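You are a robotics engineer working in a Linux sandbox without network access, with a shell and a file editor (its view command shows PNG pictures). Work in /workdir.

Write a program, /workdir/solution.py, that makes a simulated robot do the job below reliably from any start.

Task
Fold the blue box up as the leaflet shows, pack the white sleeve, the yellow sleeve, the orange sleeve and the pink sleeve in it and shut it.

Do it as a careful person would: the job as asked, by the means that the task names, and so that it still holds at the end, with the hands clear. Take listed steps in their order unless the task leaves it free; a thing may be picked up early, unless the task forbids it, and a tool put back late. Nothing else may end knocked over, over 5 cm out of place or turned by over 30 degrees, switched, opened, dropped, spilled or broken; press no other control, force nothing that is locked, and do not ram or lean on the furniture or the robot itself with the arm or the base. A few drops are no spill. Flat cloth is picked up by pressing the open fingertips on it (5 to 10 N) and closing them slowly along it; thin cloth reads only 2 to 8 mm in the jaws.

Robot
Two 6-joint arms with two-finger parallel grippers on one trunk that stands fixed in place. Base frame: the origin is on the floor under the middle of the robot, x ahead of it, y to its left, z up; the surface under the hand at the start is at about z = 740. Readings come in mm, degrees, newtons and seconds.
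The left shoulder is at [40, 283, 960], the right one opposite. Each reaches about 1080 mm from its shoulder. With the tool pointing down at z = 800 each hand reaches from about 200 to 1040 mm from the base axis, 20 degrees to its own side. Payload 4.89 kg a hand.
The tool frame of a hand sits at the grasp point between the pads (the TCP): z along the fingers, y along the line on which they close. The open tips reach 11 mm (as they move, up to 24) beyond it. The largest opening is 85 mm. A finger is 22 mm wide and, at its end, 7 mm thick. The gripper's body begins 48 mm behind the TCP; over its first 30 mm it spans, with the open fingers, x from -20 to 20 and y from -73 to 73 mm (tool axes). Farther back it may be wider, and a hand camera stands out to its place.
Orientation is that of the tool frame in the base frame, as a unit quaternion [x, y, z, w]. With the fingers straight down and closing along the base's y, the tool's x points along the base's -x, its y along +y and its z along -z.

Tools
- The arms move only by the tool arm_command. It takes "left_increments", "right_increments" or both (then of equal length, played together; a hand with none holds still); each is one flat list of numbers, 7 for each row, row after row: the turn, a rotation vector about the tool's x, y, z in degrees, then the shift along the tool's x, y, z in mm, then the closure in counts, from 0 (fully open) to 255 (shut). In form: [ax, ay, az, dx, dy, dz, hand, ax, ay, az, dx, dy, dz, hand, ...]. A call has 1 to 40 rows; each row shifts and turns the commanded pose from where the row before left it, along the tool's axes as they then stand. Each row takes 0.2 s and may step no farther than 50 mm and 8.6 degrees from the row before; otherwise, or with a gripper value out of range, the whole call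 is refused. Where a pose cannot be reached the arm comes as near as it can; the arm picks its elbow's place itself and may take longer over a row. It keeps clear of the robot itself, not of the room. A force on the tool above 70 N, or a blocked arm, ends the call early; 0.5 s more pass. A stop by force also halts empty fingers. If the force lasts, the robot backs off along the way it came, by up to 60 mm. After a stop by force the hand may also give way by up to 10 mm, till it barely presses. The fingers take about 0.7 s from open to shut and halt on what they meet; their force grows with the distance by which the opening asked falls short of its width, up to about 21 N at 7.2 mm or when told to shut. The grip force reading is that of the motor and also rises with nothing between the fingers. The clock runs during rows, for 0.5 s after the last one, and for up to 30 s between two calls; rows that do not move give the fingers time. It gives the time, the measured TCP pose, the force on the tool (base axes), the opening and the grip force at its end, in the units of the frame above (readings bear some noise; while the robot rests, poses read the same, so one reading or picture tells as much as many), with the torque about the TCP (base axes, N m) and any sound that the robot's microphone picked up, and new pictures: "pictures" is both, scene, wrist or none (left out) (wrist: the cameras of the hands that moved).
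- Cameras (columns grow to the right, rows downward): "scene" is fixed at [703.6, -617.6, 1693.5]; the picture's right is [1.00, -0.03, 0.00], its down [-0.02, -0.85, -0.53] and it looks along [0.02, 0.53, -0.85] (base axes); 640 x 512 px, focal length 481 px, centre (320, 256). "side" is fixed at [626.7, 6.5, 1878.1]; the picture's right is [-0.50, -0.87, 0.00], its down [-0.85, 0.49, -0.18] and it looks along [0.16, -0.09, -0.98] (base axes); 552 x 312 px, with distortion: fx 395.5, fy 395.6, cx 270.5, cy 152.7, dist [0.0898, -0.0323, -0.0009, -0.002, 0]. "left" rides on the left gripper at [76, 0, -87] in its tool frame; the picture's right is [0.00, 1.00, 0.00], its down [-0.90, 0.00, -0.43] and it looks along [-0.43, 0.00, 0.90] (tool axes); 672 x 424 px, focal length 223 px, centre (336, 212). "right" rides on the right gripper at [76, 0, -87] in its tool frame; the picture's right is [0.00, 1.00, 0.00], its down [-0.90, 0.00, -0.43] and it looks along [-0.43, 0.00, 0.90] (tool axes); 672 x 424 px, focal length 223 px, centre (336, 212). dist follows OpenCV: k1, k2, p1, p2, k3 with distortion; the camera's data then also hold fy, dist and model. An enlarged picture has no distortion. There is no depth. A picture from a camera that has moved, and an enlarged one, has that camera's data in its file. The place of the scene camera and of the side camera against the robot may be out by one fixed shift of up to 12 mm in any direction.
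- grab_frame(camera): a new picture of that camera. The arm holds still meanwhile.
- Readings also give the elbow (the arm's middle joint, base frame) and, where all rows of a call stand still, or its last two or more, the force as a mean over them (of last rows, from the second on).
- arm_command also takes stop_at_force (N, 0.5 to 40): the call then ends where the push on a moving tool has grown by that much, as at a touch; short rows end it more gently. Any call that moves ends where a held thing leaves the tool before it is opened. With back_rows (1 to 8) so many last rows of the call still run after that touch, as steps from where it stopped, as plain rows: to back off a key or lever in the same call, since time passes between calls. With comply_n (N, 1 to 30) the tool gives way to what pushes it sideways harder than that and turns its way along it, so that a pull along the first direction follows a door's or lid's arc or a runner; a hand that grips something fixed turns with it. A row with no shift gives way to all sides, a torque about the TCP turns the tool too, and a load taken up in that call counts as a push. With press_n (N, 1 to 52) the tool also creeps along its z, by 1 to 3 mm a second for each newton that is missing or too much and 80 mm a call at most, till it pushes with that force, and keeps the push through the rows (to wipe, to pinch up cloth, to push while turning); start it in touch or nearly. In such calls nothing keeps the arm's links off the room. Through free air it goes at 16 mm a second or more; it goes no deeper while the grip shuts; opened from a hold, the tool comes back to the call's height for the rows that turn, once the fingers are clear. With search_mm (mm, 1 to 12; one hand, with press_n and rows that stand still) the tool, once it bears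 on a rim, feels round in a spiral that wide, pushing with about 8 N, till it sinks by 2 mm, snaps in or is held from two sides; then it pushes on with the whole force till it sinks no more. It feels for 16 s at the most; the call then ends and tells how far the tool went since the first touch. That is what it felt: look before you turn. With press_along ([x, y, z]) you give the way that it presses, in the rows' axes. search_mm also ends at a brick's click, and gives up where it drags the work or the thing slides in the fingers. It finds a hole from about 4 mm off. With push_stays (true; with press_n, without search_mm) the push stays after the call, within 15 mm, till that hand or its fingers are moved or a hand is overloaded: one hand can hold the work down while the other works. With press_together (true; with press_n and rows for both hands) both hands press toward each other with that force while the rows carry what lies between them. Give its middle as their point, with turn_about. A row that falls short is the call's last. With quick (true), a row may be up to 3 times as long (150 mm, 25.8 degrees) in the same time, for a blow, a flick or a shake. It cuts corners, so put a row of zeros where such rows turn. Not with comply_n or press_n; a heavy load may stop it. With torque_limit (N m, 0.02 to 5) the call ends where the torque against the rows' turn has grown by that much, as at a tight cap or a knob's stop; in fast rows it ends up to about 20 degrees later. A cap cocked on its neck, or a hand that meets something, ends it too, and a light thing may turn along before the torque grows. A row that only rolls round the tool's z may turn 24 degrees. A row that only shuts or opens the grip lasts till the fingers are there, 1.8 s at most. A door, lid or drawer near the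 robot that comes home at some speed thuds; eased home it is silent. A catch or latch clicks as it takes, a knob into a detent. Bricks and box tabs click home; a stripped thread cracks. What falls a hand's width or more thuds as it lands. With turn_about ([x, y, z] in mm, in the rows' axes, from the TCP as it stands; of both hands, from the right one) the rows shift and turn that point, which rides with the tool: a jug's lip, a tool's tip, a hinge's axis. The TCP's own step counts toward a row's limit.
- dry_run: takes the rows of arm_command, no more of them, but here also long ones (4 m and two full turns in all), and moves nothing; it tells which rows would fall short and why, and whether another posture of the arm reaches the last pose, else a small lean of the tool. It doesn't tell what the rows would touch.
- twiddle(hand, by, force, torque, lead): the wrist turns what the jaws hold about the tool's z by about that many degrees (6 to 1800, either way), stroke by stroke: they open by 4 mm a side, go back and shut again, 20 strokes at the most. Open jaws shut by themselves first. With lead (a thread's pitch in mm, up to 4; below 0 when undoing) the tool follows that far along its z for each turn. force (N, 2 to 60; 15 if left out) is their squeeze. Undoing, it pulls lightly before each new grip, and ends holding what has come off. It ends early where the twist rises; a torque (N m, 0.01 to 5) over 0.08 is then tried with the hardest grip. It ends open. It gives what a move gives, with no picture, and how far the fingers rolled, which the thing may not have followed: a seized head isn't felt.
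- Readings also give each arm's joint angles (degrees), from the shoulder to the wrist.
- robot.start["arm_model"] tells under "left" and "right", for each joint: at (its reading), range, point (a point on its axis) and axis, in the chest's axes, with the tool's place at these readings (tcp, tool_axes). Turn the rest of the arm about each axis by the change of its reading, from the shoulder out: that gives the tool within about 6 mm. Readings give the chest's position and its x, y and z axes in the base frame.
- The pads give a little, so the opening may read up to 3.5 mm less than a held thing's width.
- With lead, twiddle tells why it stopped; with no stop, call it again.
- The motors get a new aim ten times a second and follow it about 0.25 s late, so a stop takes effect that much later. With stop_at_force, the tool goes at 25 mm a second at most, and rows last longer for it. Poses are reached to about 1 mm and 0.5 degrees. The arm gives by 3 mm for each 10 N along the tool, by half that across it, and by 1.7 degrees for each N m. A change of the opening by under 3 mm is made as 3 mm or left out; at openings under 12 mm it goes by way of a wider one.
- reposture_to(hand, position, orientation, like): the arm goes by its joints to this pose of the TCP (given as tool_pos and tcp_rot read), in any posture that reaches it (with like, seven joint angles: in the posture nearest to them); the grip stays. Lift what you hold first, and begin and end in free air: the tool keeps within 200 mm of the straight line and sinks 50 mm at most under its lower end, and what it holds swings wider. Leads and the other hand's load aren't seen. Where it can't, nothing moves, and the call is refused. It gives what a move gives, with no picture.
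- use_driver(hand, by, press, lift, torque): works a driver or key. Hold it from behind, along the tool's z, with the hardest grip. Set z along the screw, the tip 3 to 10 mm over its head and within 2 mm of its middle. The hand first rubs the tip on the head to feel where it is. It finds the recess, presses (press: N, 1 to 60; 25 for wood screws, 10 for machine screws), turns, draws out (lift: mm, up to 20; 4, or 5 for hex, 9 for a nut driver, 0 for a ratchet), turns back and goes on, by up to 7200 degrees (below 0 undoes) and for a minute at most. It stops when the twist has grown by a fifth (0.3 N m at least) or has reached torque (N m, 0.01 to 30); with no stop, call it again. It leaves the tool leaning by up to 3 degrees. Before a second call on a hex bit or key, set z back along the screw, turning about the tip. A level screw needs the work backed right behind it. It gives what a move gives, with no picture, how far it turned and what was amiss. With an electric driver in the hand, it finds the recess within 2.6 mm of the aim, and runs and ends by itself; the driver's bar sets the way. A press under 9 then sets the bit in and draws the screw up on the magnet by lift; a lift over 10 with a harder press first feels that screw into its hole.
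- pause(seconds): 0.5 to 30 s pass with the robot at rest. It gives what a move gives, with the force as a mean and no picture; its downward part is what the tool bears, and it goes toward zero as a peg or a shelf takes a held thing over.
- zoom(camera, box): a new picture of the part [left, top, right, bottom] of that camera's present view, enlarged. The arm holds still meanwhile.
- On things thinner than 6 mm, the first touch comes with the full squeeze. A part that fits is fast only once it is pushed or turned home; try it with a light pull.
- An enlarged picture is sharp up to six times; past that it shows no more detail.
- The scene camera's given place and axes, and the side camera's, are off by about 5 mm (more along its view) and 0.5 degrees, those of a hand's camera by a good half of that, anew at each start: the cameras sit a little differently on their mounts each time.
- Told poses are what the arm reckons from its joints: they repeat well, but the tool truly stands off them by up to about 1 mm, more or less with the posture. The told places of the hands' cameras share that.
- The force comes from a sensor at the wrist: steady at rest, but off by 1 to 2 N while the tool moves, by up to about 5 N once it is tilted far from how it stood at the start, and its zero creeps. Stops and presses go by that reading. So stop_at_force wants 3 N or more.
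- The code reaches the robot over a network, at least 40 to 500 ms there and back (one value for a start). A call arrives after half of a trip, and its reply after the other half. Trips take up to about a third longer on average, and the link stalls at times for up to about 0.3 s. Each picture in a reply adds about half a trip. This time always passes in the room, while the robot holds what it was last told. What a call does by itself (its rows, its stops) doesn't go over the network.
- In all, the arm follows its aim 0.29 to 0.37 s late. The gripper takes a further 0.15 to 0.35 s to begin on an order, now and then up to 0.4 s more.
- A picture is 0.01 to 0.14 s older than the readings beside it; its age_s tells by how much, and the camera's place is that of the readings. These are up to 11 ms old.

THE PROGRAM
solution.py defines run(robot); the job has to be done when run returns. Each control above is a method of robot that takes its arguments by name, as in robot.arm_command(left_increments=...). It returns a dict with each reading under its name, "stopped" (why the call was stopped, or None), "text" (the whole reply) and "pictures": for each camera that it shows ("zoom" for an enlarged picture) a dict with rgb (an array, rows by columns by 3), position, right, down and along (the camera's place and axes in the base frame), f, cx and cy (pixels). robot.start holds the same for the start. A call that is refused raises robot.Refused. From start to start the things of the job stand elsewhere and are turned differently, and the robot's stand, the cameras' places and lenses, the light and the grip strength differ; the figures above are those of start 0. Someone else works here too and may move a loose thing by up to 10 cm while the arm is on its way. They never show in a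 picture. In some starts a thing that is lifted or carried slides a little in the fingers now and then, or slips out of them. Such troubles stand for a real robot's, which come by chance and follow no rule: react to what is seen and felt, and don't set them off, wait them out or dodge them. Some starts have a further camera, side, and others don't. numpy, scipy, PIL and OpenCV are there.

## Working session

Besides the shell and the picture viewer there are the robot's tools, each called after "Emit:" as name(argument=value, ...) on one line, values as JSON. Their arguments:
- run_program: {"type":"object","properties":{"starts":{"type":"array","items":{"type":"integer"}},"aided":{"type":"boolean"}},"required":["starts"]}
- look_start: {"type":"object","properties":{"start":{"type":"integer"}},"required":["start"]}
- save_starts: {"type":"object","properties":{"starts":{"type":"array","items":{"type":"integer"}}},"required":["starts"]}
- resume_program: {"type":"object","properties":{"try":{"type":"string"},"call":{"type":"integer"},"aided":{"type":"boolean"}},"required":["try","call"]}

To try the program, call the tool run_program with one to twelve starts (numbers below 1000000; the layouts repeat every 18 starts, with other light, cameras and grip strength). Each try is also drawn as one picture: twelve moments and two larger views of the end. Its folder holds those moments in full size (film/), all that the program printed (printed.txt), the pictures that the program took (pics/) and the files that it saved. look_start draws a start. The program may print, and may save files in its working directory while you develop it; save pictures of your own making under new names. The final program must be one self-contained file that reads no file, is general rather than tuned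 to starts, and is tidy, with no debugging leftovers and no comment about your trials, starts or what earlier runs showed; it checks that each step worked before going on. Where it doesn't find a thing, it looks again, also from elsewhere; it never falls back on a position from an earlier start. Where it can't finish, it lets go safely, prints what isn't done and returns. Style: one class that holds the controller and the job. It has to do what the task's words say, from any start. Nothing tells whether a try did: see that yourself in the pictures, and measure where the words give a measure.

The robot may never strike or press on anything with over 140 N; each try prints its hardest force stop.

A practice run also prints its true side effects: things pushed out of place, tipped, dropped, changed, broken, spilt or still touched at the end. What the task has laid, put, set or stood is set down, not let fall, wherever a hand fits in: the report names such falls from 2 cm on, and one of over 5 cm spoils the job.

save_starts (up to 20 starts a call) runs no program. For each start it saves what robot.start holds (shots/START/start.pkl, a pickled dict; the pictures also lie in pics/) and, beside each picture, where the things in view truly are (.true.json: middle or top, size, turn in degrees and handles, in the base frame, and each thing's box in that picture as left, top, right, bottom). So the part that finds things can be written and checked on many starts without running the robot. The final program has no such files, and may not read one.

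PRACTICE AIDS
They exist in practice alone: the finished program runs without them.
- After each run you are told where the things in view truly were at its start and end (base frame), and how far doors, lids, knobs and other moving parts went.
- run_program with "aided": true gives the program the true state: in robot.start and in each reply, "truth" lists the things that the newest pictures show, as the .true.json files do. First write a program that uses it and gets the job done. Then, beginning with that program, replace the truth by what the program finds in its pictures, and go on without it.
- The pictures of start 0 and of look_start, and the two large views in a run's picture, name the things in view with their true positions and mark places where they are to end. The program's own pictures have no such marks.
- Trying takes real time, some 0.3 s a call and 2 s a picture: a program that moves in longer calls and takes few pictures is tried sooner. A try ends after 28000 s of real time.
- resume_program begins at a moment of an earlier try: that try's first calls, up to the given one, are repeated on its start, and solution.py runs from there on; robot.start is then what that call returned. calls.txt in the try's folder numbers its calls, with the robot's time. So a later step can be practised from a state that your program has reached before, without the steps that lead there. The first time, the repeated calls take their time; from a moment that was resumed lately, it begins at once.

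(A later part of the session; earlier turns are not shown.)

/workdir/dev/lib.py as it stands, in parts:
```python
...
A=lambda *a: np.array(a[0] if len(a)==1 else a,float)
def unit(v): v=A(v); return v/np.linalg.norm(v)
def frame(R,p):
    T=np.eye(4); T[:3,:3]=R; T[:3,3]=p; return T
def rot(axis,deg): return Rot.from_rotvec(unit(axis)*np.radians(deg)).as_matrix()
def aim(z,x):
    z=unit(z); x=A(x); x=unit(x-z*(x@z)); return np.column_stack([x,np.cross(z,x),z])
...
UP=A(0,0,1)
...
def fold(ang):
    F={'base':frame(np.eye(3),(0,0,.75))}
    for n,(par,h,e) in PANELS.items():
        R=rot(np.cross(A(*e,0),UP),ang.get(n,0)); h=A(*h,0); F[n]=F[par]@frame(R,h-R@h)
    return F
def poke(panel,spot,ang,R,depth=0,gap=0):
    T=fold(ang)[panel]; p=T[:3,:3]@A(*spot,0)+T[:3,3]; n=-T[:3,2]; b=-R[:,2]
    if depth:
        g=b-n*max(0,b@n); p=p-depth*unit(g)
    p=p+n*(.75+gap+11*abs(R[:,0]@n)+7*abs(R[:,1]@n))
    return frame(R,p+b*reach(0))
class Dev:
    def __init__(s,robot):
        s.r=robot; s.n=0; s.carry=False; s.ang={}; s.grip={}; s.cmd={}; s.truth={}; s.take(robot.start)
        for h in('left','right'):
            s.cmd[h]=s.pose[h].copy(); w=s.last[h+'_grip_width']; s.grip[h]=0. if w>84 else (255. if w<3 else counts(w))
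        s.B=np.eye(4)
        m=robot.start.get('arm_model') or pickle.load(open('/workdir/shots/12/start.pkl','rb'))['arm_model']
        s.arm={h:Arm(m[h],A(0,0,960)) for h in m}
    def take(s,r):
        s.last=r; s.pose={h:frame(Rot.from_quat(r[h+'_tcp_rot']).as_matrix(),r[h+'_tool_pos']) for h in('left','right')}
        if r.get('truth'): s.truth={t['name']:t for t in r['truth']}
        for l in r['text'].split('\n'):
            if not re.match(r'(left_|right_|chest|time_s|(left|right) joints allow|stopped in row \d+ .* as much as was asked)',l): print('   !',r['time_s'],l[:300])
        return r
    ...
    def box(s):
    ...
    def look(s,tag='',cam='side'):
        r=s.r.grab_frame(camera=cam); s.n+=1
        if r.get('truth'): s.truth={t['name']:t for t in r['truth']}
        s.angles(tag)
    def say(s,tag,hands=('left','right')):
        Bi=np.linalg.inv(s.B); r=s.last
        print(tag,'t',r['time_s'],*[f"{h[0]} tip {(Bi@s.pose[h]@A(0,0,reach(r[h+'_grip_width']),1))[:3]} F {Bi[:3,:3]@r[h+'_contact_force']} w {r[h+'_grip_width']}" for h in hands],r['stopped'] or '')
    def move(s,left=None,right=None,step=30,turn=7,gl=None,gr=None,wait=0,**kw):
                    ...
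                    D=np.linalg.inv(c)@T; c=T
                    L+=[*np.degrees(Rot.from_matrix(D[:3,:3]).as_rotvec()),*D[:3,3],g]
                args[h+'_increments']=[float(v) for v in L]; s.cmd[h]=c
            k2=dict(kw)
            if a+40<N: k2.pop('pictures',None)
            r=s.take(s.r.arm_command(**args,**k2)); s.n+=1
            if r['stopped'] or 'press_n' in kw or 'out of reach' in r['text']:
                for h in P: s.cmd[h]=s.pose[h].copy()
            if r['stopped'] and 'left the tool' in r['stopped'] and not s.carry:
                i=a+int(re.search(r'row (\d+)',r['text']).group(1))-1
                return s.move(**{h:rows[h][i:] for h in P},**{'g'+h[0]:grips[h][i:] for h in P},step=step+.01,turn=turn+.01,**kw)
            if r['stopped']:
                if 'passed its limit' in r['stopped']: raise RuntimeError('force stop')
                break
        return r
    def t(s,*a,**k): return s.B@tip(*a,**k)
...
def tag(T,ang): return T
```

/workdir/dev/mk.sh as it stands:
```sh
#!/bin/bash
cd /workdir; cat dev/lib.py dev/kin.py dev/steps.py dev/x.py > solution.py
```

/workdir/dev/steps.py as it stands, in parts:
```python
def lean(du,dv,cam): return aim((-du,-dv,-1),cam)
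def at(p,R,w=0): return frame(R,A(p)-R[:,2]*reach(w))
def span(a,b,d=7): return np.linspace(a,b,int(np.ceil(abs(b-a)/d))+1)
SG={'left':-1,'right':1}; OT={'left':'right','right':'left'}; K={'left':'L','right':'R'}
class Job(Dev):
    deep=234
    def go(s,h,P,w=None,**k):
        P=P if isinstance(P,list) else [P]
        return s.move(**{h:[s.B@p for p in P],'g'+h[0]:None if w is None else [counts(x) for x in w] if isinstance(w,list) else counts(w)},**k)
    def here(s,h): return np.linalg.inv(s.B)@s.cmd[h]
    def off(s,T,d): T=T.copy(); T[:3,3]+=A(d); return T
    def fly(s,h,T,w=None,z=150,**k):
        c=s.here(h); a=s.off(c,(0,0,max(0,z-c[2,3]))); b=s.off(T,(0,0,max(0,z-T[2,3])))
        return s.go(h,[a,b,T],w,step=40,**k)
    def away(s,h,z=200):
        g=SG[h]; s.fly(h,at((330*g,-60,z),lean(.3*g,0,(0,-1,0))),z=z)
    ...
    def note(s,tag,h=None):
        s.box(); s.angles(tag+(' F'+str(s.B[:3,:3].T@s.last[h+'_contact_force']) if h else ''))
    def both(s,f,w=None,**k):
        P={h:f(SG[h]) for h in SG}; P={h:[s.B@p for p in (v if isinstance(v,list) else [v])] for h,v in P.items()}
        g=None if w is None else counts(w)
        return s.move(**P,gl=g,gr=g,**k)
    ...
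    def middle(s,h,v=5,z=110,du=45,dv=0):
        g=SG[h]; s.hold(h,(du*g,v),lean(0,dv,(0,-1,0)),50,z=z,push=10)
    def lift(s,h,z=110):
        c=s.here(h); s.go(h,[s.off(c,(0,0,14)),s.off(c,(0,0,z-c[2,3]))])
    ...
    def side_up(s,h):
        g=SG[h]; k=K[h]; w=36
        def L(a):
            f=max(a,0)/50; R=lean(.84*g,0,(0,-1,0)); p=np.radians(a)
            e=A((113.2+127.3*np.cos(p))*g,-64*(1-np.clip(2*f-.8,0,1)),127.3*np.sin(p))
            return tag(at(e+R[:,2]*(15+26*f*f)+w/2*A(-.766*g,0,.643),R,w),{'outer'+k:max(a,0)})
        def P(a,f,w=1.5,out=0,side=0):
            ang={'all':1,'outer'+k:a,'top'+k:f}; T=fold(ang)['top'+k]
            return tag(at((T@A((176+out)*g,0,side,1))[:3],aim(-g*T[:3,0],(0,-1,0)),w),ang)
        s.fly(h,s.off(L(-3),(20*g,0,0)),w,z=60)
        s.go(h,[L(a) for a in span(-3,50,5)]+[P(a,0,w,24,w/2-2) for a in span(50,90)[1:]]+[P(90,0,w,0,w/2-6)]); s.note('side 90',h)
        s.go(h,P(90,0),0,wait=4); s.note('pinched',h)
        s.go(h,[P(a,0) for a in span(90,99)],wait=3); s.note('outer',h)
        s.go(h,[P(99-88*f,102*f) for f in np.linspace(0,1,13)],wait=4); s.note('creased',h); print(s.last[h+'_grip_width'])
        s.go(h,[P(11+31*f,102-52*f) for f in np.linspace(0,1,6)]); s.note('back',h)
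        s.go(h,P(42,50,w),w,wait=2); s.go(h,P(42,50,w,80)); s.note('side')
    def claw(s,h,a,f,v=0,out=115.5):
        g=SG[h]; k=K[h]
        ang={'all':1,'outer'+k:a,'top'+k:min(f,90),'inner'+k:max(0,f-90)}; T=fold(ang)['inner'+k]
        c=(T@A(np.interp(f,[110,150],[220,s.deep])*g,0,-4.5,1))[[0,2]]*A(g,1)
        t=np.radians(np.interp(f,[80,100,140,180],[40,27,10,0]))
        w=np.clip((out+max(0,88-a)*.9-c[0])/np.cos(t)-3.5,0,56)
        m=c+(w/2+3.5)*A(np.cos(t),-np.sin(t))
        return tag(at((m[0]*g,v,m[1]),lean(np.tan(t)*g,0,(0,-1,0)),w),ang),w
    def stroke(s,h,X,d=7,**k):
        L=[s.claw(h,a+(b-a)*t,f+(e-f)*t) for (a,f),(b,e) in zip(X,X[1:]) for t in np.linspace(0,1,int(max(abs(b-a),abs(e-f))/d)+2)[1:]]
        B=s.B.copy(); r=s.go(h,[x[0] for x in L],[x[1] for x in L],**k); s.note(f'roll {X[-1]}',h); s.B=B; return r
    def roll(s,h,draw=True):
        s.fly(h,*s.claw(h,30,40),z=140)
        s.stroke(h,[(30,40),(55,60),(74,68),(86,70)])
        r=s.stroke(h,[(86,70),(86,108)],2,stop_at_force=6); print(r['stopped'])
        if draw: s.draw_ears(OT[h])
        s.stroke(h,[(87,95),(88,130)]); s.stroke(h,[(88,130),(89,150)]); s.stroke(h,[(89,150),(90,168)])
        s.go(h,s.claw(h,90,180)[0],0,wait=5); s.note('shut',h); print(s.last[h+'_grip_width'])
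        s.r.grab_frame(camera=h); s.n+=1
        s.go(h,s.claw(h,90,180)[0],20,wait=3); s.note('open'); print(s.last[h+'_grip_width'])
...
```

```bash
cd /workdir && python3 - <<'E'
s=open('dev/steps.py').read()
s=s.replace("""        g=SG[h]; k=K[h]; w=36
""","""        g=SG[h]; k=K[h]; w=36; v0=(s.edge-19-(s.B@A(240*g,0,0,1))[0])/s.B[0,1]; print('v0',v0)
""").replace("-64*(1-np.clip(2*f-.8,0,1))","v0*(1-np.clip(2*f-.8,0,1))").replace("    deep=234\n","    deep=234; edge=480\n")
i=s.index("    def roll(s,h,draw=True):")
s=s[:i]+'''    def roll(s,h):
        g=SG[h]; R=lean(0,0,(0,-1,0))
        s.fly(h,*s.claw(h,30,40),z=140)
        s.stroke(h,[(30,40),(55,60),(74,68),(86,70)])
        r=s.stroke(h,[(86,70),(86,108)],2,stop_at_force=6); print(r['stopped'])
        s.stroke(h,[(87,100),(88,130),(89,150),(90,160)])
        s.go(h,s.claw(h,90,180)[0],0,wait=5); s.note('shut',h); print(s.last[h+'_grip_width'])
        s.go(h,s.claw(h,90,180)[0],30,wait=2)
        s.go(h,[at((111*g,0,80),R,30),at((111*g,0,80),R,0),at((111*g,0,72),R,0),at((111*g,0,68),R,0)],[30,0,0,0],step=15)
        s.go(h,at((111*g,0,57),R,0),step=3,wait=1); s.note('pressed',h)
        s.go(h,at((111*g,0,85),R,0))
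'''
open('dev/steps.py','w').write(s)
E
cat > dev/x.py <<'E'
def run(robot):
    s=Job(robot); s.cmd['left']=s.cmd['left'].copy(); s.box(); print(list(robot.start))
    s.go('left',s.off(s.here('left'),(0,0,-9)),step=3)
    s.side_up('right'); s.roll('right')
    s.lift('left',160); s.away('left'); s.away('right'); s.look('end'); s.look('end','scene')
E
bash dev/mk.sh; sed -n '70,90p' runs/024*/calls.txt
```

```text
70 200.5 s arm_command
71 202.5 s arm_command
72 202.6 s grab_frame
73 204.2 s arm_command
74 205.6 s arm_command
75 207.4 s arm_command
76 209.0 s arm_command
77 210.2 s arm_command
78 211.2 s arm_command
79 212.2 s arm_command
80 213.4 s arm_command
81 215.4 s arm_command
82 217.8 s arm_command
83 220.2 s arm_command
84 222.5 s arm_command
85 225.6 s arm_command
```

```bash
cd /workdir && python3 - <<'E'
s=open('dev/lib.py').read()
s=s.replace("""        s.B=np.eye(4)
        m=robot""","""        s.B=np.eye(4); s.log={}
        import glob
        for f in sorted(glob.glob('/workdir/runs/*/state.pkl')):
            x=pickle.load(open(f,'rb')).get(s.key())
            if x and s.last['time_s']>0: s.cmd,s.grip,s.B,s.ang=x; print('state from',f)
        m=robot""")
s=s.replace("""    def take(s,r):
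""","""    def key(s): return (s.last['time_s'],*np.round(s.last['left_tool_pos']),*np.round(s.last['right_tool_pos']))
    def keep(s):
        import copy
        s.log[s.key()]=copy.deepcopy((s.cmd,s.grip,s.B,s.ang))
        if type(s.r).__name__!='Mock': pickle.dump(s.log,open('state.pkl','wb'))
    def take(s,r):
""")
s=s.replace("""            if r['stopped'] and 'left the tool'""","""            s.keep()
            if r['stopped'] and 'left the tool'""")
open('dev/lib.py','w').write(s)
E
cat > dev/x.py <<'E'
def run(robot):
    s=Job(robot); s.box(); print(list(robot.start))
    s.middle('left',z=160)
    s.side_up('right'); s.roll('right')
    s.lift('left',160); s.away('left'); s.away('right'); s.look('end'); s.look('end','scene')
E
bash dev/mk.sh
```

```text
(no output)
```

Emit:
resume_program(try="024_start9", call=82, aided=true)

```text
start 9: the program ran to its end; ended at 277 s after 25 calls; force stops 0; side effects: none; picture: runs/025_start9/film.png
truly, at the start (base frame, mm): blue box middle [679.0, 78.0, 741.0], turned -73.0 degrees; white sleeve middle [864.0, 447.0, 762.0], turned -123.0 degrees; blue box inside top [683.0, 79.0, 742.0], turned -73.0 degrees; yellow sleeve middle [688.0, 434.0, 762.0], turned -12.0 degrees; orange sleeve middle [734.0, -260.0, 762.0], turned -132.0 degrees; pink sleeve middle [576.0, -350.0, 762.0], turned -8.0 degrees; blue box right front ear middle [618.0, -93.0, 741.0], turned to -0.0 degrees (shut 90.0, open 0.0); blue box front wall middle [574.0, 47.0, 741.0], turned to 0.0 degrees (shut 90.0, open 0.0); blue box left inner wall middle [619.0, 280.0, 741.0], turned to 0.0 degrees (shut 90.0, open 0.0); blue box right wall top middle [730.0, -92.0, 741.0], turned to 0.0 degrees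 (shut 90.0, open 0.0); blue box right outer wall middle [720.0, -60.0, 741.0], turned to 0.0 degrees (shut 90.0, open 0.0); blue box right inner wall middle [739.0, -124.0, 741.0], turned to 0.0 degrees (shut 90.0, open 0.0); blue box left wall top middle [628.0, 249.0, 741.0], turned to 0.0 degrees (shut 90.0, open 0.0); blue box left front ear middle [533.0, 188.0, 741.0], turned to -0.0 degrees (shut 90.0, open 0.0); blue box left outer wall middle [638.0, 217.0, 741.0], turned to 0.0 degrees (shut 90.0, open 0.0); blue box left back ear middle [740.0, 250.0, 741.0], turned to 0.0 degrees (shut 90.0, open 0.0)
truly, at the end (base frame, mm): blue box middle [525.0, 88.0, 741.0], turned -87.0 degrees; white sleeve middle [864.0, 447.0, 762.0], turned -123.0 degrees; blue box inside top [529.0, 88.0, 742.0], turned -87.0 degrees; yellow sleeve middle [688.0, 434.0, 762.0], turned -12.0 degrees; orange sleeve middle [734.0, -260.0, 762.0], turned -132.0 degrees; pink sleeve middle [576.0, -350.0, 762.0], turned -8.0 degrees; blue box right lid wing middle [603.0, -37.0, 884.0], turned to 1.3 degrees (shut 90.0, open 0.0); blue box left lid wing middle [589.0, 220.0, 884.0], turned to 0.2 degrees (shut 90.0, open 0.0); blue box right wall top middle [531.0, -23.0, 803.0], turned to 88.7 degrees (shut 90.0, open 0.0); blue box left wall top middle [519.0, 199.0, 803.0], turned to 90.9 degrees (shut 90.0, open 0.0); blue box left front ear middle [476.0, 196.0, 771.0], turned to 89.7 degrees (shut 90.0, open 0.0); blue box right outer wall middle [531.0, -26.0, 772.0], turned to 89.6 degrees (shut 90.0, open 0.0); blue box left outer wall middle [519.0, 201.0, 772.0], turned to 89.6 degrees (shut 90.0, open 0.0); blue box right inner wall middle [531.0, -21.0, 773.0],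 turned to 90.6 degrees (shut 90.0, open 0.0); blue box left inner wall middle [519.0, 196.0, 772.0], turned to 88.5 degrees (shut 90.0, open 0.0); blue box right back ear middle [574.0, -21.0, 771.0], turned to 89.7 degrees (shut 90.0, open 0.0)
truly, parts that move: blue box right front ear turns from 90 (shut) to 0 (open) degrees: -0 at the start, -0 to 90 on the way, 89.7 at the end; blue box front wall turns from 90 (shut) to 0 (open) degrees: 0 at the start, 0 to 89.2 on the way, 89.2 at the end; blue box left inner wall turns from 90 (shut) to 0 (open) degrees: 0 at the start, 0 to 99.7 on the way, 88.5 at the end; blue box right wall top turns from 90 (shut) to 0 (open) degrees: 0 at the start, 0 to 100.7 on the way, 88.7 at the end; blue box right outer wall turns from 90 (shut) to 0 (open) degrees: 0 at the start, 0 to 94.5 on the way, 89.6 at the end; blue box right inner wall turns from 90 (shut) to 0 (open) degrees: 0 at the start, -0.8 to 107 on the way, 90.6 at the end; blue box left wall top turns from 90 (shut) to 0 (open) degrees: 0 at the start, 0 to 91.1 on the way, 90.9 at the end; blue box left front ear turns from 90 (shut) to 0 (open) degrees: -0 at the start, -0 to 89.8 on the way, 89.7 at the end
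h', 'left_grip_force', 'left_joint angles', 'left_elbow', 'right_tool_pos', 'right_tcp_rot', 'right_contact_force', 'right_torque', 'right_grip_width', 'right_grip_force', 'right_joint angles', 'right_elbow', "right joints allow a turn about the tool's z of", 'chest position', 'chest axes', 'truth', 'pictures', 'arm_model']
v0 -72.51487307219693
side 90 F[0.9 0.2 1. ] | [525.0, 90.0, 741.0] -87.0 0 bearL=90 fearL=90 innerL=88 outerL=90 topL=91 bearR=89 fearR=89 innerR=4 outerR=85 topR=4 | t 231.2 n 4
pinched F[0.4 0.7 1.3] | [525.0, 90.0, 741.0] -87.0 0 bearL=90 fearL=90 innerL=88 outerL=90 topL=91 bearR=90 fearR=90 outerR=90 | t 233.0 n 5
outer F[10.1 -0.5  3.6] | [525.0, 91.0, 741.0] -87.0 0 back=86 bearL=90 fearL=90 innerL=88 outerL=90 topL=91 bearR=154 outerR=94 topR=6 | t 235.0 n 6
creased F[ 1.6 -2.6  4. ] | [525.0, 91.0, 741.0] -87.0 0 bearL=90 fearL=90 innerL=88 outerL=90 topL=91 bearR=88 fearR=87 innerR=9 outerR=11 topR=93 | t 239.2 n 7
1.9
back F[ 0.3 -1.  -0.6] | [525.0, 91.0, 741.0] -87.0 0 bearL=90 fearL=90 innerL=88 outerL=90 topL=91 bearR=87 fearR=87 outerR=41 topR=50 | t 241.2 n 8
side | [525.0, 91.0, 741.0] -87.0 0 back=87 front=87 bearL=90 fearL=90 innerL=88 outerL=90 topL=91 wingR=1 topR=49 | t 244.0 n 10
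roll (86, 70) F[ 1.8  0.2 -0.7] | [525.0, 91.0, 741.0] -87.0 0 bearL=90 fearL=90 innerL=88 outerL=90 topL=91 bearR=89 fearR=89 innerR=3 outerR=85 topR=64 | t 250.0 n 12
roll (86, 108) F[-0.6  0.9  0.9] | [525.0, 91.0, 741.0] -87.0 0 bearL=90 fearL=90 innerL=88 outerL=90 topL=91 bearR=89 fearR=89 innerR=10 outerR=84 topR=93 | t 254.9 n 13
None
roll (90, 160) F[-0.6  0.7  0.4] | [525.0, 91.0, 741.0] -87.0 0 bearL=90 fearL=90 innerL=88 outerL=90 topL=91 bearR=90 fearR=90 innerR=57 outerR=89 topR=101 | t 258.4 n 14
shut F[ 6.4 -1.   7.3] | [525.0, 88.0, 741.0] -87.0 0 bearL=90 fearL=90 innerL=88 outerL=90 topL=91 bearR=90 fearR=90 innerR=107 outerR=90 topR=73 | t 260.4 n 15
6.5
   ! 267.0 heard: click, click
pressed F[ 0.8 -2.3 13. ] | [525.0, 88.0, 741.0] -87.0 0 bearL=90 fearL=90 innerL=88 outerL=90 topL=91 bearR=90 fearR=90 innerR=91 outerR=90 topR=89 | t 267.0 n 18
   ! 269.3 stopped in row 4 (left hand): the held thing left the tool; the commanded pose is now the measured one
end | [525.0, 88.0, 741.0] -87.0 0 fearL=90 innerL=88 outerL=90 topL=91 fearR=90 innerR=91 wingR=1 outerR=90 topR=89 | t 276.4 n 24
end | [525.0, 88.0, 741.0] -87.0 0 fearL=90 innerL=88 outerL=90 topL=91 fearR=90 innerR=91 wingR=1 outerR=90 topR=89 | t 276.4 n 25
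```

```bash
cd /workdir
python3 - <<'E'
s=open('dev/steps.py').read()
s=s.replace("""        s.go(h,[P(a,0) for a in span(90,99)],wait=3); s.note('outer',h)
        s.go(h,[P(99-88*f,102*f)""","""        s.go(h,[P(90-79*f,102*f)""")
s+='''    def shove(s,x):
        s.box(); R=lean(0,0,(0,-1,0)); B0=s.B.copy(); B1=frame(rot(UP,-90),(x,B0[1,3],740))
        s.both(lambda g:at((111*g,0,110),R,30),30,step=40); s.both(lambda g:at((111*g,0,35),R,0),step=15)
        s.both(lambda g:at((111*g,0,35),R,0),0,wait=3); print(s.last['left_grip_width'],s.last['right_grip_width'])
        s.B=B1; s.both(lambda g:at((111*g,0,35),R,0),step=15); s.note('shoved','left')
        s.both(lambda g:at((111*g,0,35),R,0),30,wait=2); s.both(lambda g:at((111*g,0,110),R,0)); s.both(lambda g:at((300*g,-30,130),R,0),step=40); s.note('free')
    def pack(s,h,name,u,push=None):
        s.look(name); s.box(); t=s.truth[name+' sleeve']; Bi=np.linalg.inv(s.B); c=(Bi@A(*t['centre'],1))[:3]; a=np.radians(t['yaw'])
        d=Bi[:3,:3]@A(np.cos(a),np.sin(a),0); d*=-np.sign(d[1]); R=lean(0,0,d); T=at((*c[:2],26),R,44)
        s.fly(h,T,75,z=130); s.go(h,T,37,wait=3); print(s.last[h+'_grip_width'],s.last[h+'_grip_force'])
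        R=lean(0,0,(0,-1,0)); P=lambda v,z,u=u:at((u,v,z),R,44)
        s.carry=True; s.go(h,[s.off(T,(0,0,95)),P(-3,121),P(-3,60)],step=30); s.go(h,[P(0,40),P(6,31),P(6,27)],step=8); s.carry=False; s.say('set',[h])
        s.go(h,P(6,27),48,wait=2); s.go(h,P(6,70),step=15)
        if push is not None:
            Q=lambda u,z:at((u,6,z),R,0)
            s.go(h,Q(u+40,70),0,wait=2); s.go(h,Q(u+40,25),step=15); s.go(h,Q(push+22+7.5,25),step=5); s.say('pushed',[h]); s.go(h,[Q(push+36,25),Q(push+36,70)],step=15)
        s.go(h,P(0,130)); print([(n,np.round((Bi@A(*t['centre'],1))[:3]),t['yaw']) for n,t in s.truth.items() if 'sleeve' in n and 'centre' in t])
    def wing(s,h,lid,top=118):
        g=SG[h]; k=K[h]
        def P(a,w=1.5,out=0):
            ang={'all':1,'back':90,'lid':lid,'wing'+k:a}; T=fold(ang)['wing'+k]; z=-T[:3,:3]@unit((.6*g,1,0))
            return tag(at((T@A(130*g,250,0,1))[:3]-out*z,aim(z,g*T[:3,0]),w),ang)
        s.fly(h,P(0,40,50),40,z=250); s.go(h,P(0)); s.go(h,P(0),0,wait=3); s.note('wing pinched',h); print(s.last[h+'_grip_width'])
        s.go(h,[P(a) for a in span(0,top)],wait=3); s.note('wing bent',h)
        s.go(h,[P(a) for a in span(top,62)]); s.go(h,P(62),25,wait=2); s.go(h,[P(62,25,50),P(30,25,110)]); s.note('wing')
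    def flap(s,h,lid,top=108):
        g=SG[h]
        def P(a,w=1.5,out=0):
            ang={'all':1,'back':90,'lid':lid,'flap':a}; T=fold(ang)['flap']; z=-T[:3,:3]@unit((.8*g,1,0))
            return tag(at((T@A(0,315,0,1))[:3]-out*z,aim(z,g*T[:3,0]),w),ang)
        s.fly(h,P(0,40,70),40,z=300); s.go(h,P(0)); s.go(h,P(0),0,wait=3); s.note('flap pinched',h); print(s.last[h+'_grip_width'])
        s.go(h,[P(a) for a in span(0,top)],wait=3); s.note('flap bent',h)
        s.go(h,[P(a) for a in span(top,56)]); s.go(h,P(56),25,wait=2); s.go(h,P(56,25,90)); s.note('flap')
'''
open('dev/steps.py','w').write(s)
E
cat > dev/x.py <<'E'
REST={'back':90,'front':90,'lid':6,**{n+k:90 for n in('fear','bear','outer','top','inner') for k in'LR'}}
def mock(s):
    s.B[0,3]+=90; s.away('left'); s.away('right'); s.wing('left',4); s.wing('right',4); s.flap('right',0)
def run(robot):
    s=Job(robot); s.box(); s.shove(600)
    s.pack('left','white',-68); s.pack('left','yellow',-12,-31); s.away('left',130)
    s.pack('right','orange',26,11); s.pack('right','pink',68); s.away('right',130); s.look('packed')
E
bash dev/mk.sh; python3 dev/mock.py 430,530; python3 -c "
import json;print([t for t in json.load(open('/workdir/shots/9/pics/000_side.true.json')) if 'sleeve' in str(t)][:1])" | cut -c1-600; tail -2 runs/025*/calls.txt
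```

```text
EDGE 430
   c wing s.fly(h,P(0,40,50),40,z=250); s.go(h,P(0)); s :: l.knuckle/wingL=5@0
0.0
   c wing s.go(h,[P(a) for a in span(0,top)],wait=3); s :: l.knuckle/wingL=4@7
   c wing s.go(h,[P(a) for a in span(top,62)]); s.go(h, :: l.knuckle/wingL=5@118
   c wing s.fly(h,P(0,40,50),40,z=250); s.go(h,P(0)); s :: r.knuckle/wingR=5@0
0.0
   c wing s.go(h,[P(a) for a in span(0,top)],wait=3); s :: r.knuckle/wingR=4@7
   c wing s.go(h,[P(a) for a in span(top,62)]); s.go(h, :: r.knuckle/wingR=5@118
   c flap s.fly(h,P(0,40,70),40,z=300); s.go(h,P(0)); s :: r.knuckle/flap=-1@0
   c flap s.fly(h,P(0,40,70),40,z=300); s.go(h,P(0)); s :: r.knuckle/flap=-1@0
0.0
   c flap s.go(h,[P(a) for a in span(0,top)],wait=3); s :: r.knuckle/flap=-1@0 r.palm/flap=-1@54 r.cam/wingR=-1@101
   ? flap s.go(h,[P(a) for a in span(0,top)],wait=3); s.note('flap bent',h) {'right j3': -1, 'right w2 table': -10, 'right fore table': 10, 'right w1 table': 9}
   c flap s.go(h,[P(a) for a in span(top,56)]); s.go(h, :: r.knuckle/flap=-1@108 r.palm/flap=-1@102 r.cam/wingR=-1@102
   ? flap s.go(h,[P(a) for a in span(top,56)]); s.go(h,P(56),25,wait=2); s.go(h, {'right j3': -1, 'right fore table': 10, 'right w1 table': 9, 'right w2 table': -10}
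   c flap s.go(h,[P(a) for a in span(top,56)]); s.go(h, :: r.knuckle/flap=-1@56 r.palm/flap=-1@56
   c flap s.go(h,[P(a) for a in span(top,56)]); s.go(h, :: r.knuckle/flap=-1@56 r.palm/flap=0@56
time 53.30000000000016
EDGE 530
   c wing s.fly(h,P(0,40,50),40,z=250); s.go(h,P(0)); s :: l.knuckle/wingL=5@0
0.0
   c wing s.go(h,[P(a) for a in span(0,top)],wait=3); s :: l.knuckle/wingL=4@7
   c wing s.go(h,[P(a) for a in span(top,62)]); s.go(h, :: l.knuckle/wingL=5@118
   c wing s.fly(h,P(0,40,50),40,z=250); s.go(h,P(0)); s :: r.knuckle/wingR=5@0
0.0
   c wing s.go(h,[P(a) for a in span(0,top)],wait=3); s :: r.knuckle/wingR=4@7
   c wing s.go(h,[P(a) for a in span(top,62)]); s.go(h, :: r.knuckle/wingR=5@118
   c flap s.fly(h,P(0,40,70),40,z=300); s.go(h,P(0)); s :: r.knuckle/flap=-1@0
   c flap s.fly(h,P(0,40,70),40,z=300); s.go(h,P(0)); s :: r.knuckle/flap=-1@0
0.0
   c flap s.go(h,[P(a) for a in span(0,top)],wait=3); s :: r.knuckle/flap=-1@0 r.palm/flap=-1@54 r.cam/wingR=-1@101
   ? flap s.go(h,[P(a) for a in span(0,top)],wait=3); s.note('flap bent',h) {'right w2 table': -10, 'right j3': 11, 'right fore table': 11, 'right w1 table': 9}
   c flap s.go(h,[P(a) for a in span(top,56)]); s.go(h, :: r.knuckle/flap=-1@108 r.palm/flap=-1@102 r.cam/wingR=-1@102
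   ? flap s.go(h,[P(a) for a in span(top,56)]); s.go(h,P(56),25,wait=2); s.go(h, {'right j3': 11, 'right fore table': 11, 'right w1 table': 9, 'right w2 table': -10}
   c flap s.go(h,[P(a) for a in span(top,56)]); s.go(h, :: r.knuckle/flap=-1@56 r.palm/flap=-1@56
   c flap s.go(h,[P(a) for a in span(top,56)]); s.go(h, :: r.knuckle/flap=-1@56 r.palm/flap=0@56
time 53.10000000000016
[]
106 276.6 s grab_frame
107 276.7 s grab_frame
```

```bash
cd /workdir && python3 - <<'E'
s=open('dev/steps.py').read()
s=s.replace("def flap(s,h,lid,top=108):","def flap(s,h,lid,top=80,side=.25):").replace("unit((.8*g,1,0))","unit((side*g,1,0))")
s=s.replace("span(top,56)]); s.go(h,P(56),25,wait=2); s.go(h,P(56,25,90))","span(top,40)]); s.go(h,P(40),25,wait=2); s.go(h,P(40,25,90))")
s+='''    def lower(s,lid):
        def P(g,e,a,out=0):
            k='L' if g<0 else 'R'; ang={'back':90,'lid':90-e,'wing'+k:a}
            return s.off(poke('wing'+k,(141*g,250),ang,lean(.75*g,-.15,(0,-1,0))),(out*g,0,0))
        s.both(lambda g:s.off(P(g,90-lid,58,30),(30*g,0,60)),0,step=40); s.both(lambda g:P(g,90-lid,58,5))
        s.both(lambda g:[P(g,90-lid,a) for a in span(58,97)]); s.note('wings in','left')
        s.both(lambda g:[P(g,e,97) for e in span(90-lid,60,5)]); s.note('lid 60','left')
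        s.both(lambda g:[P(g,e,97) for e in span(60,29,5)]); s.note('lid 29','left')
        s.both(lambda g:[P(g,29,97,25),s.off(P(g,29,97,60),(0,0,70))]); s.note('let go')
    def tuck(s,h):
        o=OT[h]; g=SG[h]
        Q=lambda e,gap=0:poke('lid',(-55*g,235),{'back':90,'lid':90-e},lean(-.45*g,.15,(0,-1,0)),0,gap)
        R=lean(.35*g,-.75,(g,0,0))
        P=lambda e,a,d=42,gap=0:poke('flap',(15*g,294.9+d),{'back':90,'lid':90-e,'flap':a},R,0,gap)
        s.fly(o,Q(40,10),0,z=170); s.go(o,Q(29),step=8); s.note('lid held',o)
        s.fly(h,P(29,30,gap=10),0,z=170)
        s.go(h,[P(29,a) for a in span(30,104)]); s.note('flap 104',h)
        E=span(29,17,3); D=np.interp(E,[17,24,29],[32,42,42])
        s.move(**{o:[s.B@Q(e) for e in E],h:[s.B@P(e,104,d) for e,d in zip(E,D)]}); s.note('flap in',h)
        s.go(h,s.off(s.here(h),(20*g,-40,40))); s.note('guide off')
        s.go(o,[Q(e) for e in span(17,0,3)]); s.note('down',o); s.go(o,Q(-2)); s.note('down',o)
        s.go(o,Q(0,40)); s.note('shut')
'''
open('dev/steps.py','w').write(s)
E
cat > dev/x.py <<'E'
REST={'back':90,'front':90,'lid':6,'wingL':60,'wingR':60,**{n+k:90 for n in('fear','bear','outer','top','inner') for k in'LR'}}
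def mock(s):
    s.B[0,3]=s.edge; s.edge=430; s.r.edge=430; s.away('left'); s.away('right'); s.flap('right',0); s.away('right'); s.lower(4); s.rest['lid']=61; s.rest['wingL']=s.rest['wingR']=90; s.tuck('right')
def run(robot):
    s=Job(robot); s.box(); s.shove(620)
    s.pack('left','white',-68); s.pack('left','yellow',-12,-31); s.away('left',130)
    s.pack('right','orange',26,11); s.pack('right','pink',68); s.away('right',130); s.look('packed')
E
bash dev/mk.sh; python3 dev/mock.py 620,660 | cut -c1-260;  python3 -c "
import json;d=json.load(open('/workdir/shots/9/pics/000_side.true.json'));print(str(d)[:700])"
```

```text
EDGE 620
   c flap s.fly(h,P(0,40,70),40,z=300); s.go(h,P(0)); s :: r.knuckle/flap=1@0
   c flap s.fly(h,P(0,40,70),40,z=300); s.go(h,P(0)); s :: r.knuckle/flap=2@0
0.0
   c flap s.go(h,[P(a) for a in span(0,top)],wait=3); s :: r.knuckle/flap=-1@27
   c flap s.go(h,[P(a) for a in span(top,40)]); s.go(h, :: r.knuckle/flap=-1@80
   c flap s.go(h,[P(a) for a in span(top,40)]); s.go(h, :: r.knuckle/flap=-1@40
   c flap s.go(h,[P(a) for a in span(top,40)]); s.go(h, :: r.knuckle/flap=-1@40
   c tuck s.fly(h,P(29,30,gap=10),0,z=170) :: l.tip/lid=0@w0
   c tuck s.go(h,[P(29,a) for a in span(30,104)]); s.no :: l.tip/lid=0@30
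   c tuck s.go(h,s.off(s.here(h),(20*g,-40,40))); s.not :: r.tip/flap=-1@w0 l.tip/lid=-1@w0
time 52.10000000000014
EDGE 660
   c flap s.fly(h,P(0,40,70),40,z=300); s.go(h,P(0)); s :: r.knuckle/flap=1@0
   c flap s.fly(h,P(0,40,70),40,z=300); s.go(h,P(0)); s :: r.knuckle/flap=2@0
0.0
   c flap s.go(h,[P(a) for a in span(0,top)],wait=3); s :: r.knuckle/flap=-1@27
   c flap s.go(h,[P(a) for a in span(top,40)]); s.go(h, :: r.knuckle/flap=-1@80
   c flap s.go(h,[P(a) for a in span(top,40)]); s.go(h, :: r.knuckle/flap=-1@40
   c flap s.go(h,[P(a) for a in span(top,40)]); s.go(h, :: r.knuckle/flap=-1@40
   c tuck s.fly(h,P(29,30,gap=10),0,z=170) :: l.tip/lid=0@w0
   c tuck s.go(h,[P(29,a) for a in span(30,104)]); s.no :: l.tip/lid=0@30
   c tuck s.go(h,s.off(s.here(h),(20*g,-40,40))); s.not :: r.tip/flap=-1@w0 l.tip/lid=-1@w0
time 52.10000000000014
{'time_s': 0.0, 'things': [{'name': 'blue box', 'centre': [679.0, 78.0, 741.0], 'size': [226.0, 157.0, 2.0], 'yaw': -73.0, 'tilt': 0, 'foot_top_z': [740.0, 742.0], 'box': [215, 144, 291, 211]}, {'name': 'white sleeve', 'centre': [864.0, 447.0, 762.0], 'size': [132.0, 44.0, 44.0], 'yaw': -123.0, 'tilt': 0, 'foot_top_z': [740.0, 784.0], 'box': [119, 131, 163, 158]}, {'name': 'blue box inside', 'top': [683.0, 79.0, 742.0], 'size': [187.0, 131.0], 'yaw': -73.0}, {'name': 'yellow sleeve', 'centre': [688.0, 434.0, 762.0], 'size': [132.0, 44.0, 44.0], 'yaw': -12.0, 'tilt': 0, 'foot_top_z': [740.0, 784.0], 'box': [142, 173, 161, 213]}, {'name': 'orange sleeve', 'centre': [734.0, -260.0, 762.0], 'siz
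```

```bash
cd /workdir && sed -i 's/A(0,315,0,1)/A(0,323,0,1)/' dev/steps.py && bash dev/mk.sh
```

```text
(no output)
```

Emit:
resume_program(try="025_start9", call=107, aided=true)

```text
start 9: the program ran to its end; ended at 383 s after 50 calls; force stops 0; side effects: full sleeve was dropped, not set down; orange sleeve was let fall 10 cm into its place; picture: runs/026_start9/film.png
truly, at the start (base frame, mm): blue box middle [679.0, 78.0, 741.0], turned -73.0 degrees; white sleeve middle [864.0, 447.0, 762.0], turned -123.0 degrees; blue box inside top [683.0, 79.0, 742.0], turned -73.0 degrees; yellow sleeve middle [688.0, 434.0, 762.0], turned -12.0 degrees; orange sleeve middle [734.0, -260.0, 762.0], turned -132.0 degrees; pink sleeve middle [576.0, -350.0, 762.0], turned -8.0 degrees; blue box right front ear middle [618.0, -93.0, 741.0], turned to -0.0 degrees (shut 90.0, open 0.0); blue box front wall middle [574.0, 47.0, 741.0], turned to 0.0 degrees (shut 90.0, open 0.0); blue box left inner wall middle [619.0, 280.0, 741.0], turned to 0.0 degrees (shut 90.0, open 0.0); blue box right wall top middle [730.0, -92.0, 741.0], turned to 0.0 degrees (shut 90.0, open 0.0); blue box right outer wall middle [720.0, -60.0, 741.0], turned to 0.0 degrees (shut 90.0, open 0.0); blue box right inner wall middle [739.0, -124.0, 741.0], turned to 0.0 degrees (shut 90.0, open 0.0); blue box left wall top middle [628.0, 249.0, 741.0], turned to 0.0 degrees (shut 90.0, open 0.0); blue box left front ear middle [533.0, 188.0, 741.0], turned to -0.0 degrees (shut 90.0, open 0.0); blue box left outer wall middle [638.0, 217.0, 741.0], turned to 0.0 degrees (shut 90.0, open 0.0); blue box left back ear middle [740.0, 250.0, 741.0], turned to 0.0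 degrees (shut 90.0, open 0.0)
truly, at the end (base frame, mm): blue box middle [524.0, -153.0, 741.0], turned -32.0 degrees; white sleeve middle [625.0, 157.0, 762.0], turned -179.0 degrees; yellow sleeve middle [565.0, 2.0, 762.0], turned 15.0 degrees; orange sleeve middle [630.0, -242.0, 762.0], turned -122.0 degrees; pink sleeve middle [574.0, -194.0, 764.0], turned 56.0 degrees; blue box right lid wing middle [663.0, -173.0, 881.0], turned to -1.2 degrees (shut 90.0, open 0.0); blue box right wall top middle [619.0, -212.0, 803.0], turned to 89.3 degrees (shut 90.0, open 0.0); blue box right front ear middle [596.0, -248.0, 771.0], turned to 89.7 degrees (shut 90.0, open 0.0); blue box right outer wall middle [621.0, -213.0, 772.0], turned to 89.6 degrees (shut 90.0, open 0.0); blue box right inner wall middle [616.0, -210.0, 773.0], turned to 90.0 degrees (shut 90.0, open 0.0); blue box right back ear middle [641.0, -175.0, 771.0], turned to 89.7 degrees (shut 90.0, open 0.0); blue box left lid wing middle [443.0, -41.0, 880.0], turned to 9.3 degrees (shut 90.0, open 0.0); blue box front wall middle [483.0, -220.0, 772.0], turned to 89.2 degrees (shut 90.0, open 0.0); blue box left back ear middle [453.0, -58.0, 771.0], turned to 89.7 degrees (shut 90.0, open 0.0); blue box tuck flap middle [539.0, -130.0, 978.0], turned to -0.2 degrees (shut 90.0, open 0.0); blue box lid middle [554.0, -104.0, 877.0], turned to 17.0 degrees (shut 90.0, open 0.0)
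truly, parts that move: blue box right front ear turns from 90 (shut) to 0 (open) degrees: -0 at the start, -0 to 90 on the way, 89.7 at the end; blue box front wall turns from 90 (shut) to 0 (open) degrees: 0 at the start, 0 to 89.7 on the way, 89.2 at the end; blue box left inner wall turns from 90 (shut) to 0 (open) degrees: 0 at the start, 0 to 89.4 on the way, 89.4 at the end; blue box right wall top turns from 90 (shut) to 0 (open) degrees: 0 at the start, 0 to 100.7 on the way, 89.3 at the end; blue box right outer wall turns from 90 (shut) to 0 (open) degrees: 0 at the start, 0 to 94.5 on the way, 89.6 at the end; blue box right inner wall turns from 90 (shut) to 0 (open) degrees: 0 at the start, -0.8 to 107 on the way, 90 at the end; blue box left wall top turns from 90 (shut) to 0 (open) degrees: 0 at the start, 0 to 91.1 on the way, 89.9 at the end; blue box left front ear turns from 90 (shut) to 0 (open) degrees: -0 at the start, -0 to 89.7 on the way, 89.7 at the end
   ! 276.7 taken
6.5 6.5
shoved F[-0.4 -0.5 -0.2] | [620.0, 89.0, 741.0] -90.0 0 bearL=90 fearL=90 innerL=89 outerL=90 topL=91 bearR=90 fearR=90 innerR=91 outerR=90 topR=89 | t 285.4 n 4
free | [620.0, 89.0, 741.0] -90.0 0 fearL=90 innerL=89 outerL=90 topL=90 fearR=90 innerR=90 wingR=1 outerR=90 topR=89 | t 290.0 n 7
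white | [620.0, 89.0, 741.0] -90.0 0 fearL=90 innerL=89 outerL=90 topL=90 fearR=90 innerR=90 wingR=1 outerR=90 topR=89 | t 290.0 n 8
43.7 22.0
set t 303.4 l tip [-68.8   7.   27. ] F [-0.1 -0.4 -1.5] w 43.7 
[('white sleeve', array([-68.,   6.,  22.]), -179.0), ('yellow sleeve', array([-345.,   70.,   22.]), -12.0), ('orange sleeve', array([349., 113.,  22.]), -132.0), ('pink sleeve', array([438., -46.,  22.]), -8.0)]
yellow | [565.0, -34.0, 741.0] -76.0 0 bearL=90 wingL=2 outerL=90 topL=90 bearR=90 fearR=90 innerR=90 wingR=1 outerR=90 topR=89 | t 307.9 n 16
43.7 21.7
set t 322.2 l tip [-11.7   8.3  27.7] F [ 0.3 -0.7 -1.3] w 43.7 
pushed t 330.4 l tip [-0.9  8.5 25.5] F [ 0.7 -0.3  0.1] w 0.0 
[('white sleeve', array([-172.,  103.,   22.]), -179.0), ('yellow sleeve', array([-35.,   9.,  22.]), 15.0), ('orange sleeve', array([266., 119.,  22.]), -125.0), ('pink sleeve', array([315., -64.,  22.]), -13.0)]
orange | [603.0, -224.0, 741.0] -34.0 0 back=90 front=90 bearL=90 innerL=89 wingL=14 outerL=90 topL=90 lid=5 topR=89 flap=-2 | t 336.4 n 29
49.9 23.0
set t 352.0 r tip [25.5  6.  26.6] F [ 0.2 -0.1 -1.4] w 49.6 
pushed t 359.8 r tip [39.9  5.5 26.4] F [ 1.  -0.  -1.7] w 49.9 
[('white sleeve', array([-197.,  327.,   22.]), -179.0), ('yellow sleeve', array([-159.,  165.,   22.]), 15.0), ('orange sleeve', array([ 29.,   0., 126.]), -124.0), ('pink sleeve', array([  52., -124.,   22.]), -13.0)]
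pink | [518.0, -158.0, 845.0] -34.0 0 back=90 front=90 lid=17 bearR=90 fearR=90 innerR=91 wingR=-1 outerR=90 topR=90 | t 362.7 n 41
   ! 366.9 heard: thud
43.7 21.9
set t 375.5 r tip [67.5  4.7 28.2] F [-0.  -1.7  3.2] w 43.1 
[('white sleeve', array([-89., 321.,  22.]), -179.0), ('yellow sleeve', array([-51., 159.,  22.]), 15.0), ('orange sleeve', array([140.,  -6.,  22.]), -122.0), ('pink sleeve', array([67.,  2., 24.]), 56.0)]
packed | [524.0, -153.0, 741.0] -32.0 0 front=89 bearL=90 wingL=9 bearR=90 fearR=90 innerR=90 wingR=-1 outerR=90 topR=89 | t 383.2 n 50
```

```bash
cd /workdir && python3 - <<'E'
s=open('dev/steps.py').read()
s=s.replace("s.go(h,[s.off(T,(0,0,95)),P(-3,121),P(-3,60)],step=30)","s.go(h,[s.off(T,(0,0,95)),P(-3,121,290*SG[h]),P(-3,121),P(-3,60)],step=30)")
s=s.replace("        s.go(h,P(0,130)); print(","        s.go(h,[P(0,130),P(-3,130,290*SG[h])]); print(")
open('dev/steps.py','w').write(s)
E
cat > dev/x.py <<'E'
def run(robot):
    s=Job(robot); s.box(); s.shove(620)
    s.pack('left','white',-68); s.pack('left','yellow',-12,-31)
    s.pack('right','orange',26,11); s.pack('right','pink',68); s.look('packed'); s.box(); print(s.ang)
    s.wing('left',s.ang['lid']); s.wing('right',s.ang['lid']); s.away('left'); s.flap('right',0); s.away('right'); s.look('creased')
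E
bash dev/mk.sh
```

```text
(no output)
```

Emit:
resume_program(try="025_start9", call=107, aided=true)

```text
start 9: the program crashed; ended at 385 s after 48 calls; force stops 0; side effects: none; picture: runs/027_start9/film.png
truly, at the start (base frame, mm): blue box middle [679.0, 78.0, 741.0], turned -73.0 degrees; white sleeve middle [864.0, 447.0, 762.0], turned -123.0 degrees; blue box inside top [683.0, 79.0, 742.0], turned -73.0 degrees; yellow sleeve middle [688.0, 434.0, 762.0], turned -12.0 degrees; orange sleeve middle [734.0, -260.0, 762.0], turned -132.0 degrees; pink sleeve middle [576.0, -350.0, 762.0], turned -8.0 degrees; blue box right front ear middle [618.0, -93.0, 741.0], turned to -0.0 degrees (shut 90.0, open 0.0); blue box front wall middle [574.0, 47.0, 741.0], turned to 0.0 degrees (shut 90.0, open 0.0); blue box left inner wall middle [619.0, 280.0, 741.0], turned to 0.0 degrees (shut 90.0, open 0.0); blue box right wall top middle [730.0, -92.0, 741.0], turned to 0.0 degrees (shut 90.0, open 0.0); blue box right outer wall middle [720.0, -60.0, 741.0], turned to 0.0 degrees (shut 90.0, open 0.0); blue box right inner wall middle [739.0, -124.0, 741.0], turned to 0.0 degrees (shut 90.0, open 0.0); blue box left wall top middle [628.0, 249.0, 741.0], turned to 0.0 degrees (shut 90.0, open 0.0); blue box left front ear middle [533.0, 188.0, 741.0], turned to -0.0 degrees (shut 90.0, open 0.0); blue box left outer wall middle [638.0, 217.0, 741.0], turned to 0.0 degrees (shut 90.0, open 0.0); blue box left back ear middle [740.0, 250.0, 741.0], turned to 0.0 degrees (shut 90.0, open 0.0)
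truly, at the end (base frame, mm): blue box middle [624.0, 106.0, 741.0], turned -90.0 degrees; white sleeve middle [629.0, 184.0, 764.0], turned -178.0 degrees; blue box inside top [628.0, 106.0, 742.0], turned -90.0 degrees; yellow sleeve middle [632.0, 140.0, 764.0], turned 2.0 degrees; orange sleeve middle [625.0, 96.0, 764.0], turned -178.0 degrees; pink sleeve middle [578.0, -252.0, 762.0], turned -9.0 degrees; blue box left lid wing middle [693.0, 236.0, 884.0], turned to 0.2 degrees (shut 90.0, open 0.0); blue box right lid wing middle [695.0, -22.0, 884.0], turned to 1.2 degrees (shut 90.0, open 0.0); blue box left wall top middle [623.0, 218.0, 803.0], turned to 90.1 degrees (shut 90.0, open 0.0); blue box left outer wall middle [623.0, 220.0, 772.0], turned to 89.6 degrees (shut 90.0, open 0.0); blue box right wall top middle [625.0, -5.0, 803.0], turned to 88.9 degrees (shut 90.0, open 0.0); blue box left inner wall middle [623.0, 215.0, 772.0], turned to 89.2 degrees (shut 90.0, open 0.0); blue box right outer wall middle [625.0, -7.0, 772.0], turned to 89.6 degrees (shut 90.0, open 0.0); blue box right inner wall middle [625.0, -2.0, 773.0], turned to 90.4 degrees (shut 90.0, open 0.0); blue box right back ear middle [668.0, -4.0, 771.0], turned to 89.7 degrees (shut 90.0, open 0.0); blue box lid middle [695.0, 107.0, 880.0], turned to 6.9 degrees (shut 90.0, open 0.0)
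truly, parts that move: blue box right front ear turns from 90 (shut) to 0 (open) degrees: -0 at the start, -0 to -0 on the way, -0 at the end; blue box front wall turns from 90 (shut) to 0 (open) degrees: 0 at the start, 0 to 89.3 on the way, 89.3 at the end; blue box left inner wall turns from 90 (shut) to 0 (open) degrees: 0 at the start, 0 to 89.4 on the way, 89.2 at the end; blue box right wall top turns from 90 (shut) to 0 (open) degrees: 0 at the start, 0 to 89.3 on the way, 88.9 at the end; blue box right outer wall turns from 90 (shut) to 0 (open) degrees: 0 at the start, 0 to 89.9 on the way, 89.6 at the end; blue box right inner wall turns from 90 (shut) to 0 (open) degrees: 0 at the start, 0 to 91.1 on the way, 90.4 at the end; blue box left wall top turns from 90 (shut) to 0 (open) degrees: 0 at the start, 0 to 91.1 on the way, 90.1 at the end; blue box left front ear turns from 90 (shut) to 0 (open) degrees: -0 at the start, -0 to -0 on the way, -0 at the end
 innerL=89 outerL=90 topL=90 bearR=90 innerR=90 wingR=1 outerR=90 topR=89 | t 290.0 n 8
43.7 22.0
set t 304.1 l tip [-68.4   6.7  27.2] F [ 0.4 -0.3 -1.3] w 43.7 
[('white sleeve', array([-69.,   6.,  24.]), -179.0), ('yellow sleeve', array([-345.,   70.,   22.]), -12.0), ('orange sleeve', array([349., 113.,  22.]), -132.0), ('pink sleeve', array([438., -46.,  22.]), -8.0)]
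yellow | [620.0, 90.0, 741.0] -90.0 0 bearL=90 innerL=89 outerL=90 topL=90 bearR=90 innerR=90 wingR=1 outerR=90 topR=89 | t 310.3 n 16
43.7 22.1
set t 323.0 l tip [-12.4   7.   27.3] F [-0.2  0.2 -1.6] w 43.7 
pushed t 331.2 l tip [-1.3  6.6 25.6] F [ 1.2 -0.2  0.5] w 0.0 
[('white sleeve', array([-79.,   6.,  24.]), -179.0), ('yellow sleeve', array([-35.,   7.,  24.]), 1.0), ('orange sleeve', array([350., 113.,  22.]), -132.0), ('pink sleeve', array([439., -46.,  22.]), -8.0)]
orange | [620.0, 96.0, 741.0] -90.0 0 bearL=90 innerL=89 outerL=90 topL=90 bearR=90 innerR=90 wingR=1 outerR=90 topR=89 | t 336.2 n 28
43.1 22.0
set t 349.6 r tip [24.5  4.  38.1] F [ 3.  -7.9 22.2] w 43.7 
pushed t 359.3 r tip [41.3  4.7 24.5] F [3.2 0.5 0.9] w 0.0 
[('white sleeve', array([-82.,   9.,  24.]), -178.0), ('yellow sleeve', array([-38.,  12.,  24.]), 2.0), ('orange sleeve', array([ 6.,  5., 24.]), -178.0), ('pink sleeve', array([446., -44.,  22.]), -8.0)]
pink | [624.0, 104.0, 741.0] -89.0 0 bearL=90 innerL=89 outerL=90 topL=90 bearR=90 innerR=90 wingR=1 outerR=90 topR=89 | t 364.1 n 40
37.2 0.1
set t 378.8 r tip [67.9  4.  26. ] F [0.8 0.4 1.2] w 37.2 
[('white sleeve', array([-80.,   6.,  24.]), -178.0), ('yellow sleeve', array([-36.,   8.,  24.]), 2.0), ('orange sleeve', array([ 8.,  1., 24.]), -178.0), ('pink sleeve', array([356., -49.,  22.]), -9.0)]
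packed | [624.0, 106.0, 741.0] -90.0 0 bearL=90 innerL=89 outerL=90 topL=90 bearR=90 innerR=90 wingR=1 outerR=90 topR=89 | t 385.0 n 48
{'wingR': 1.2, 'wingL': 0.2, 'topR': 88.9, 'topL': 90.1, 'outerR': 89.6, 'outerL': 89.6, 'innerR': 90.4, 'innerL': 89.2, 'bearR': 89.7, 'bearL': 89.7}
Traceback (most recent call last):
  File "solution.py", line 335, in run
    s.wing('left',s.ang['lid']); s.wing('right',s.ang['lid']); s.away('left'); s.flap('right',0); s.away('right'); s.look('creased')
                  ~~~~~^^^^^^^
KeyError: 'lid'
```

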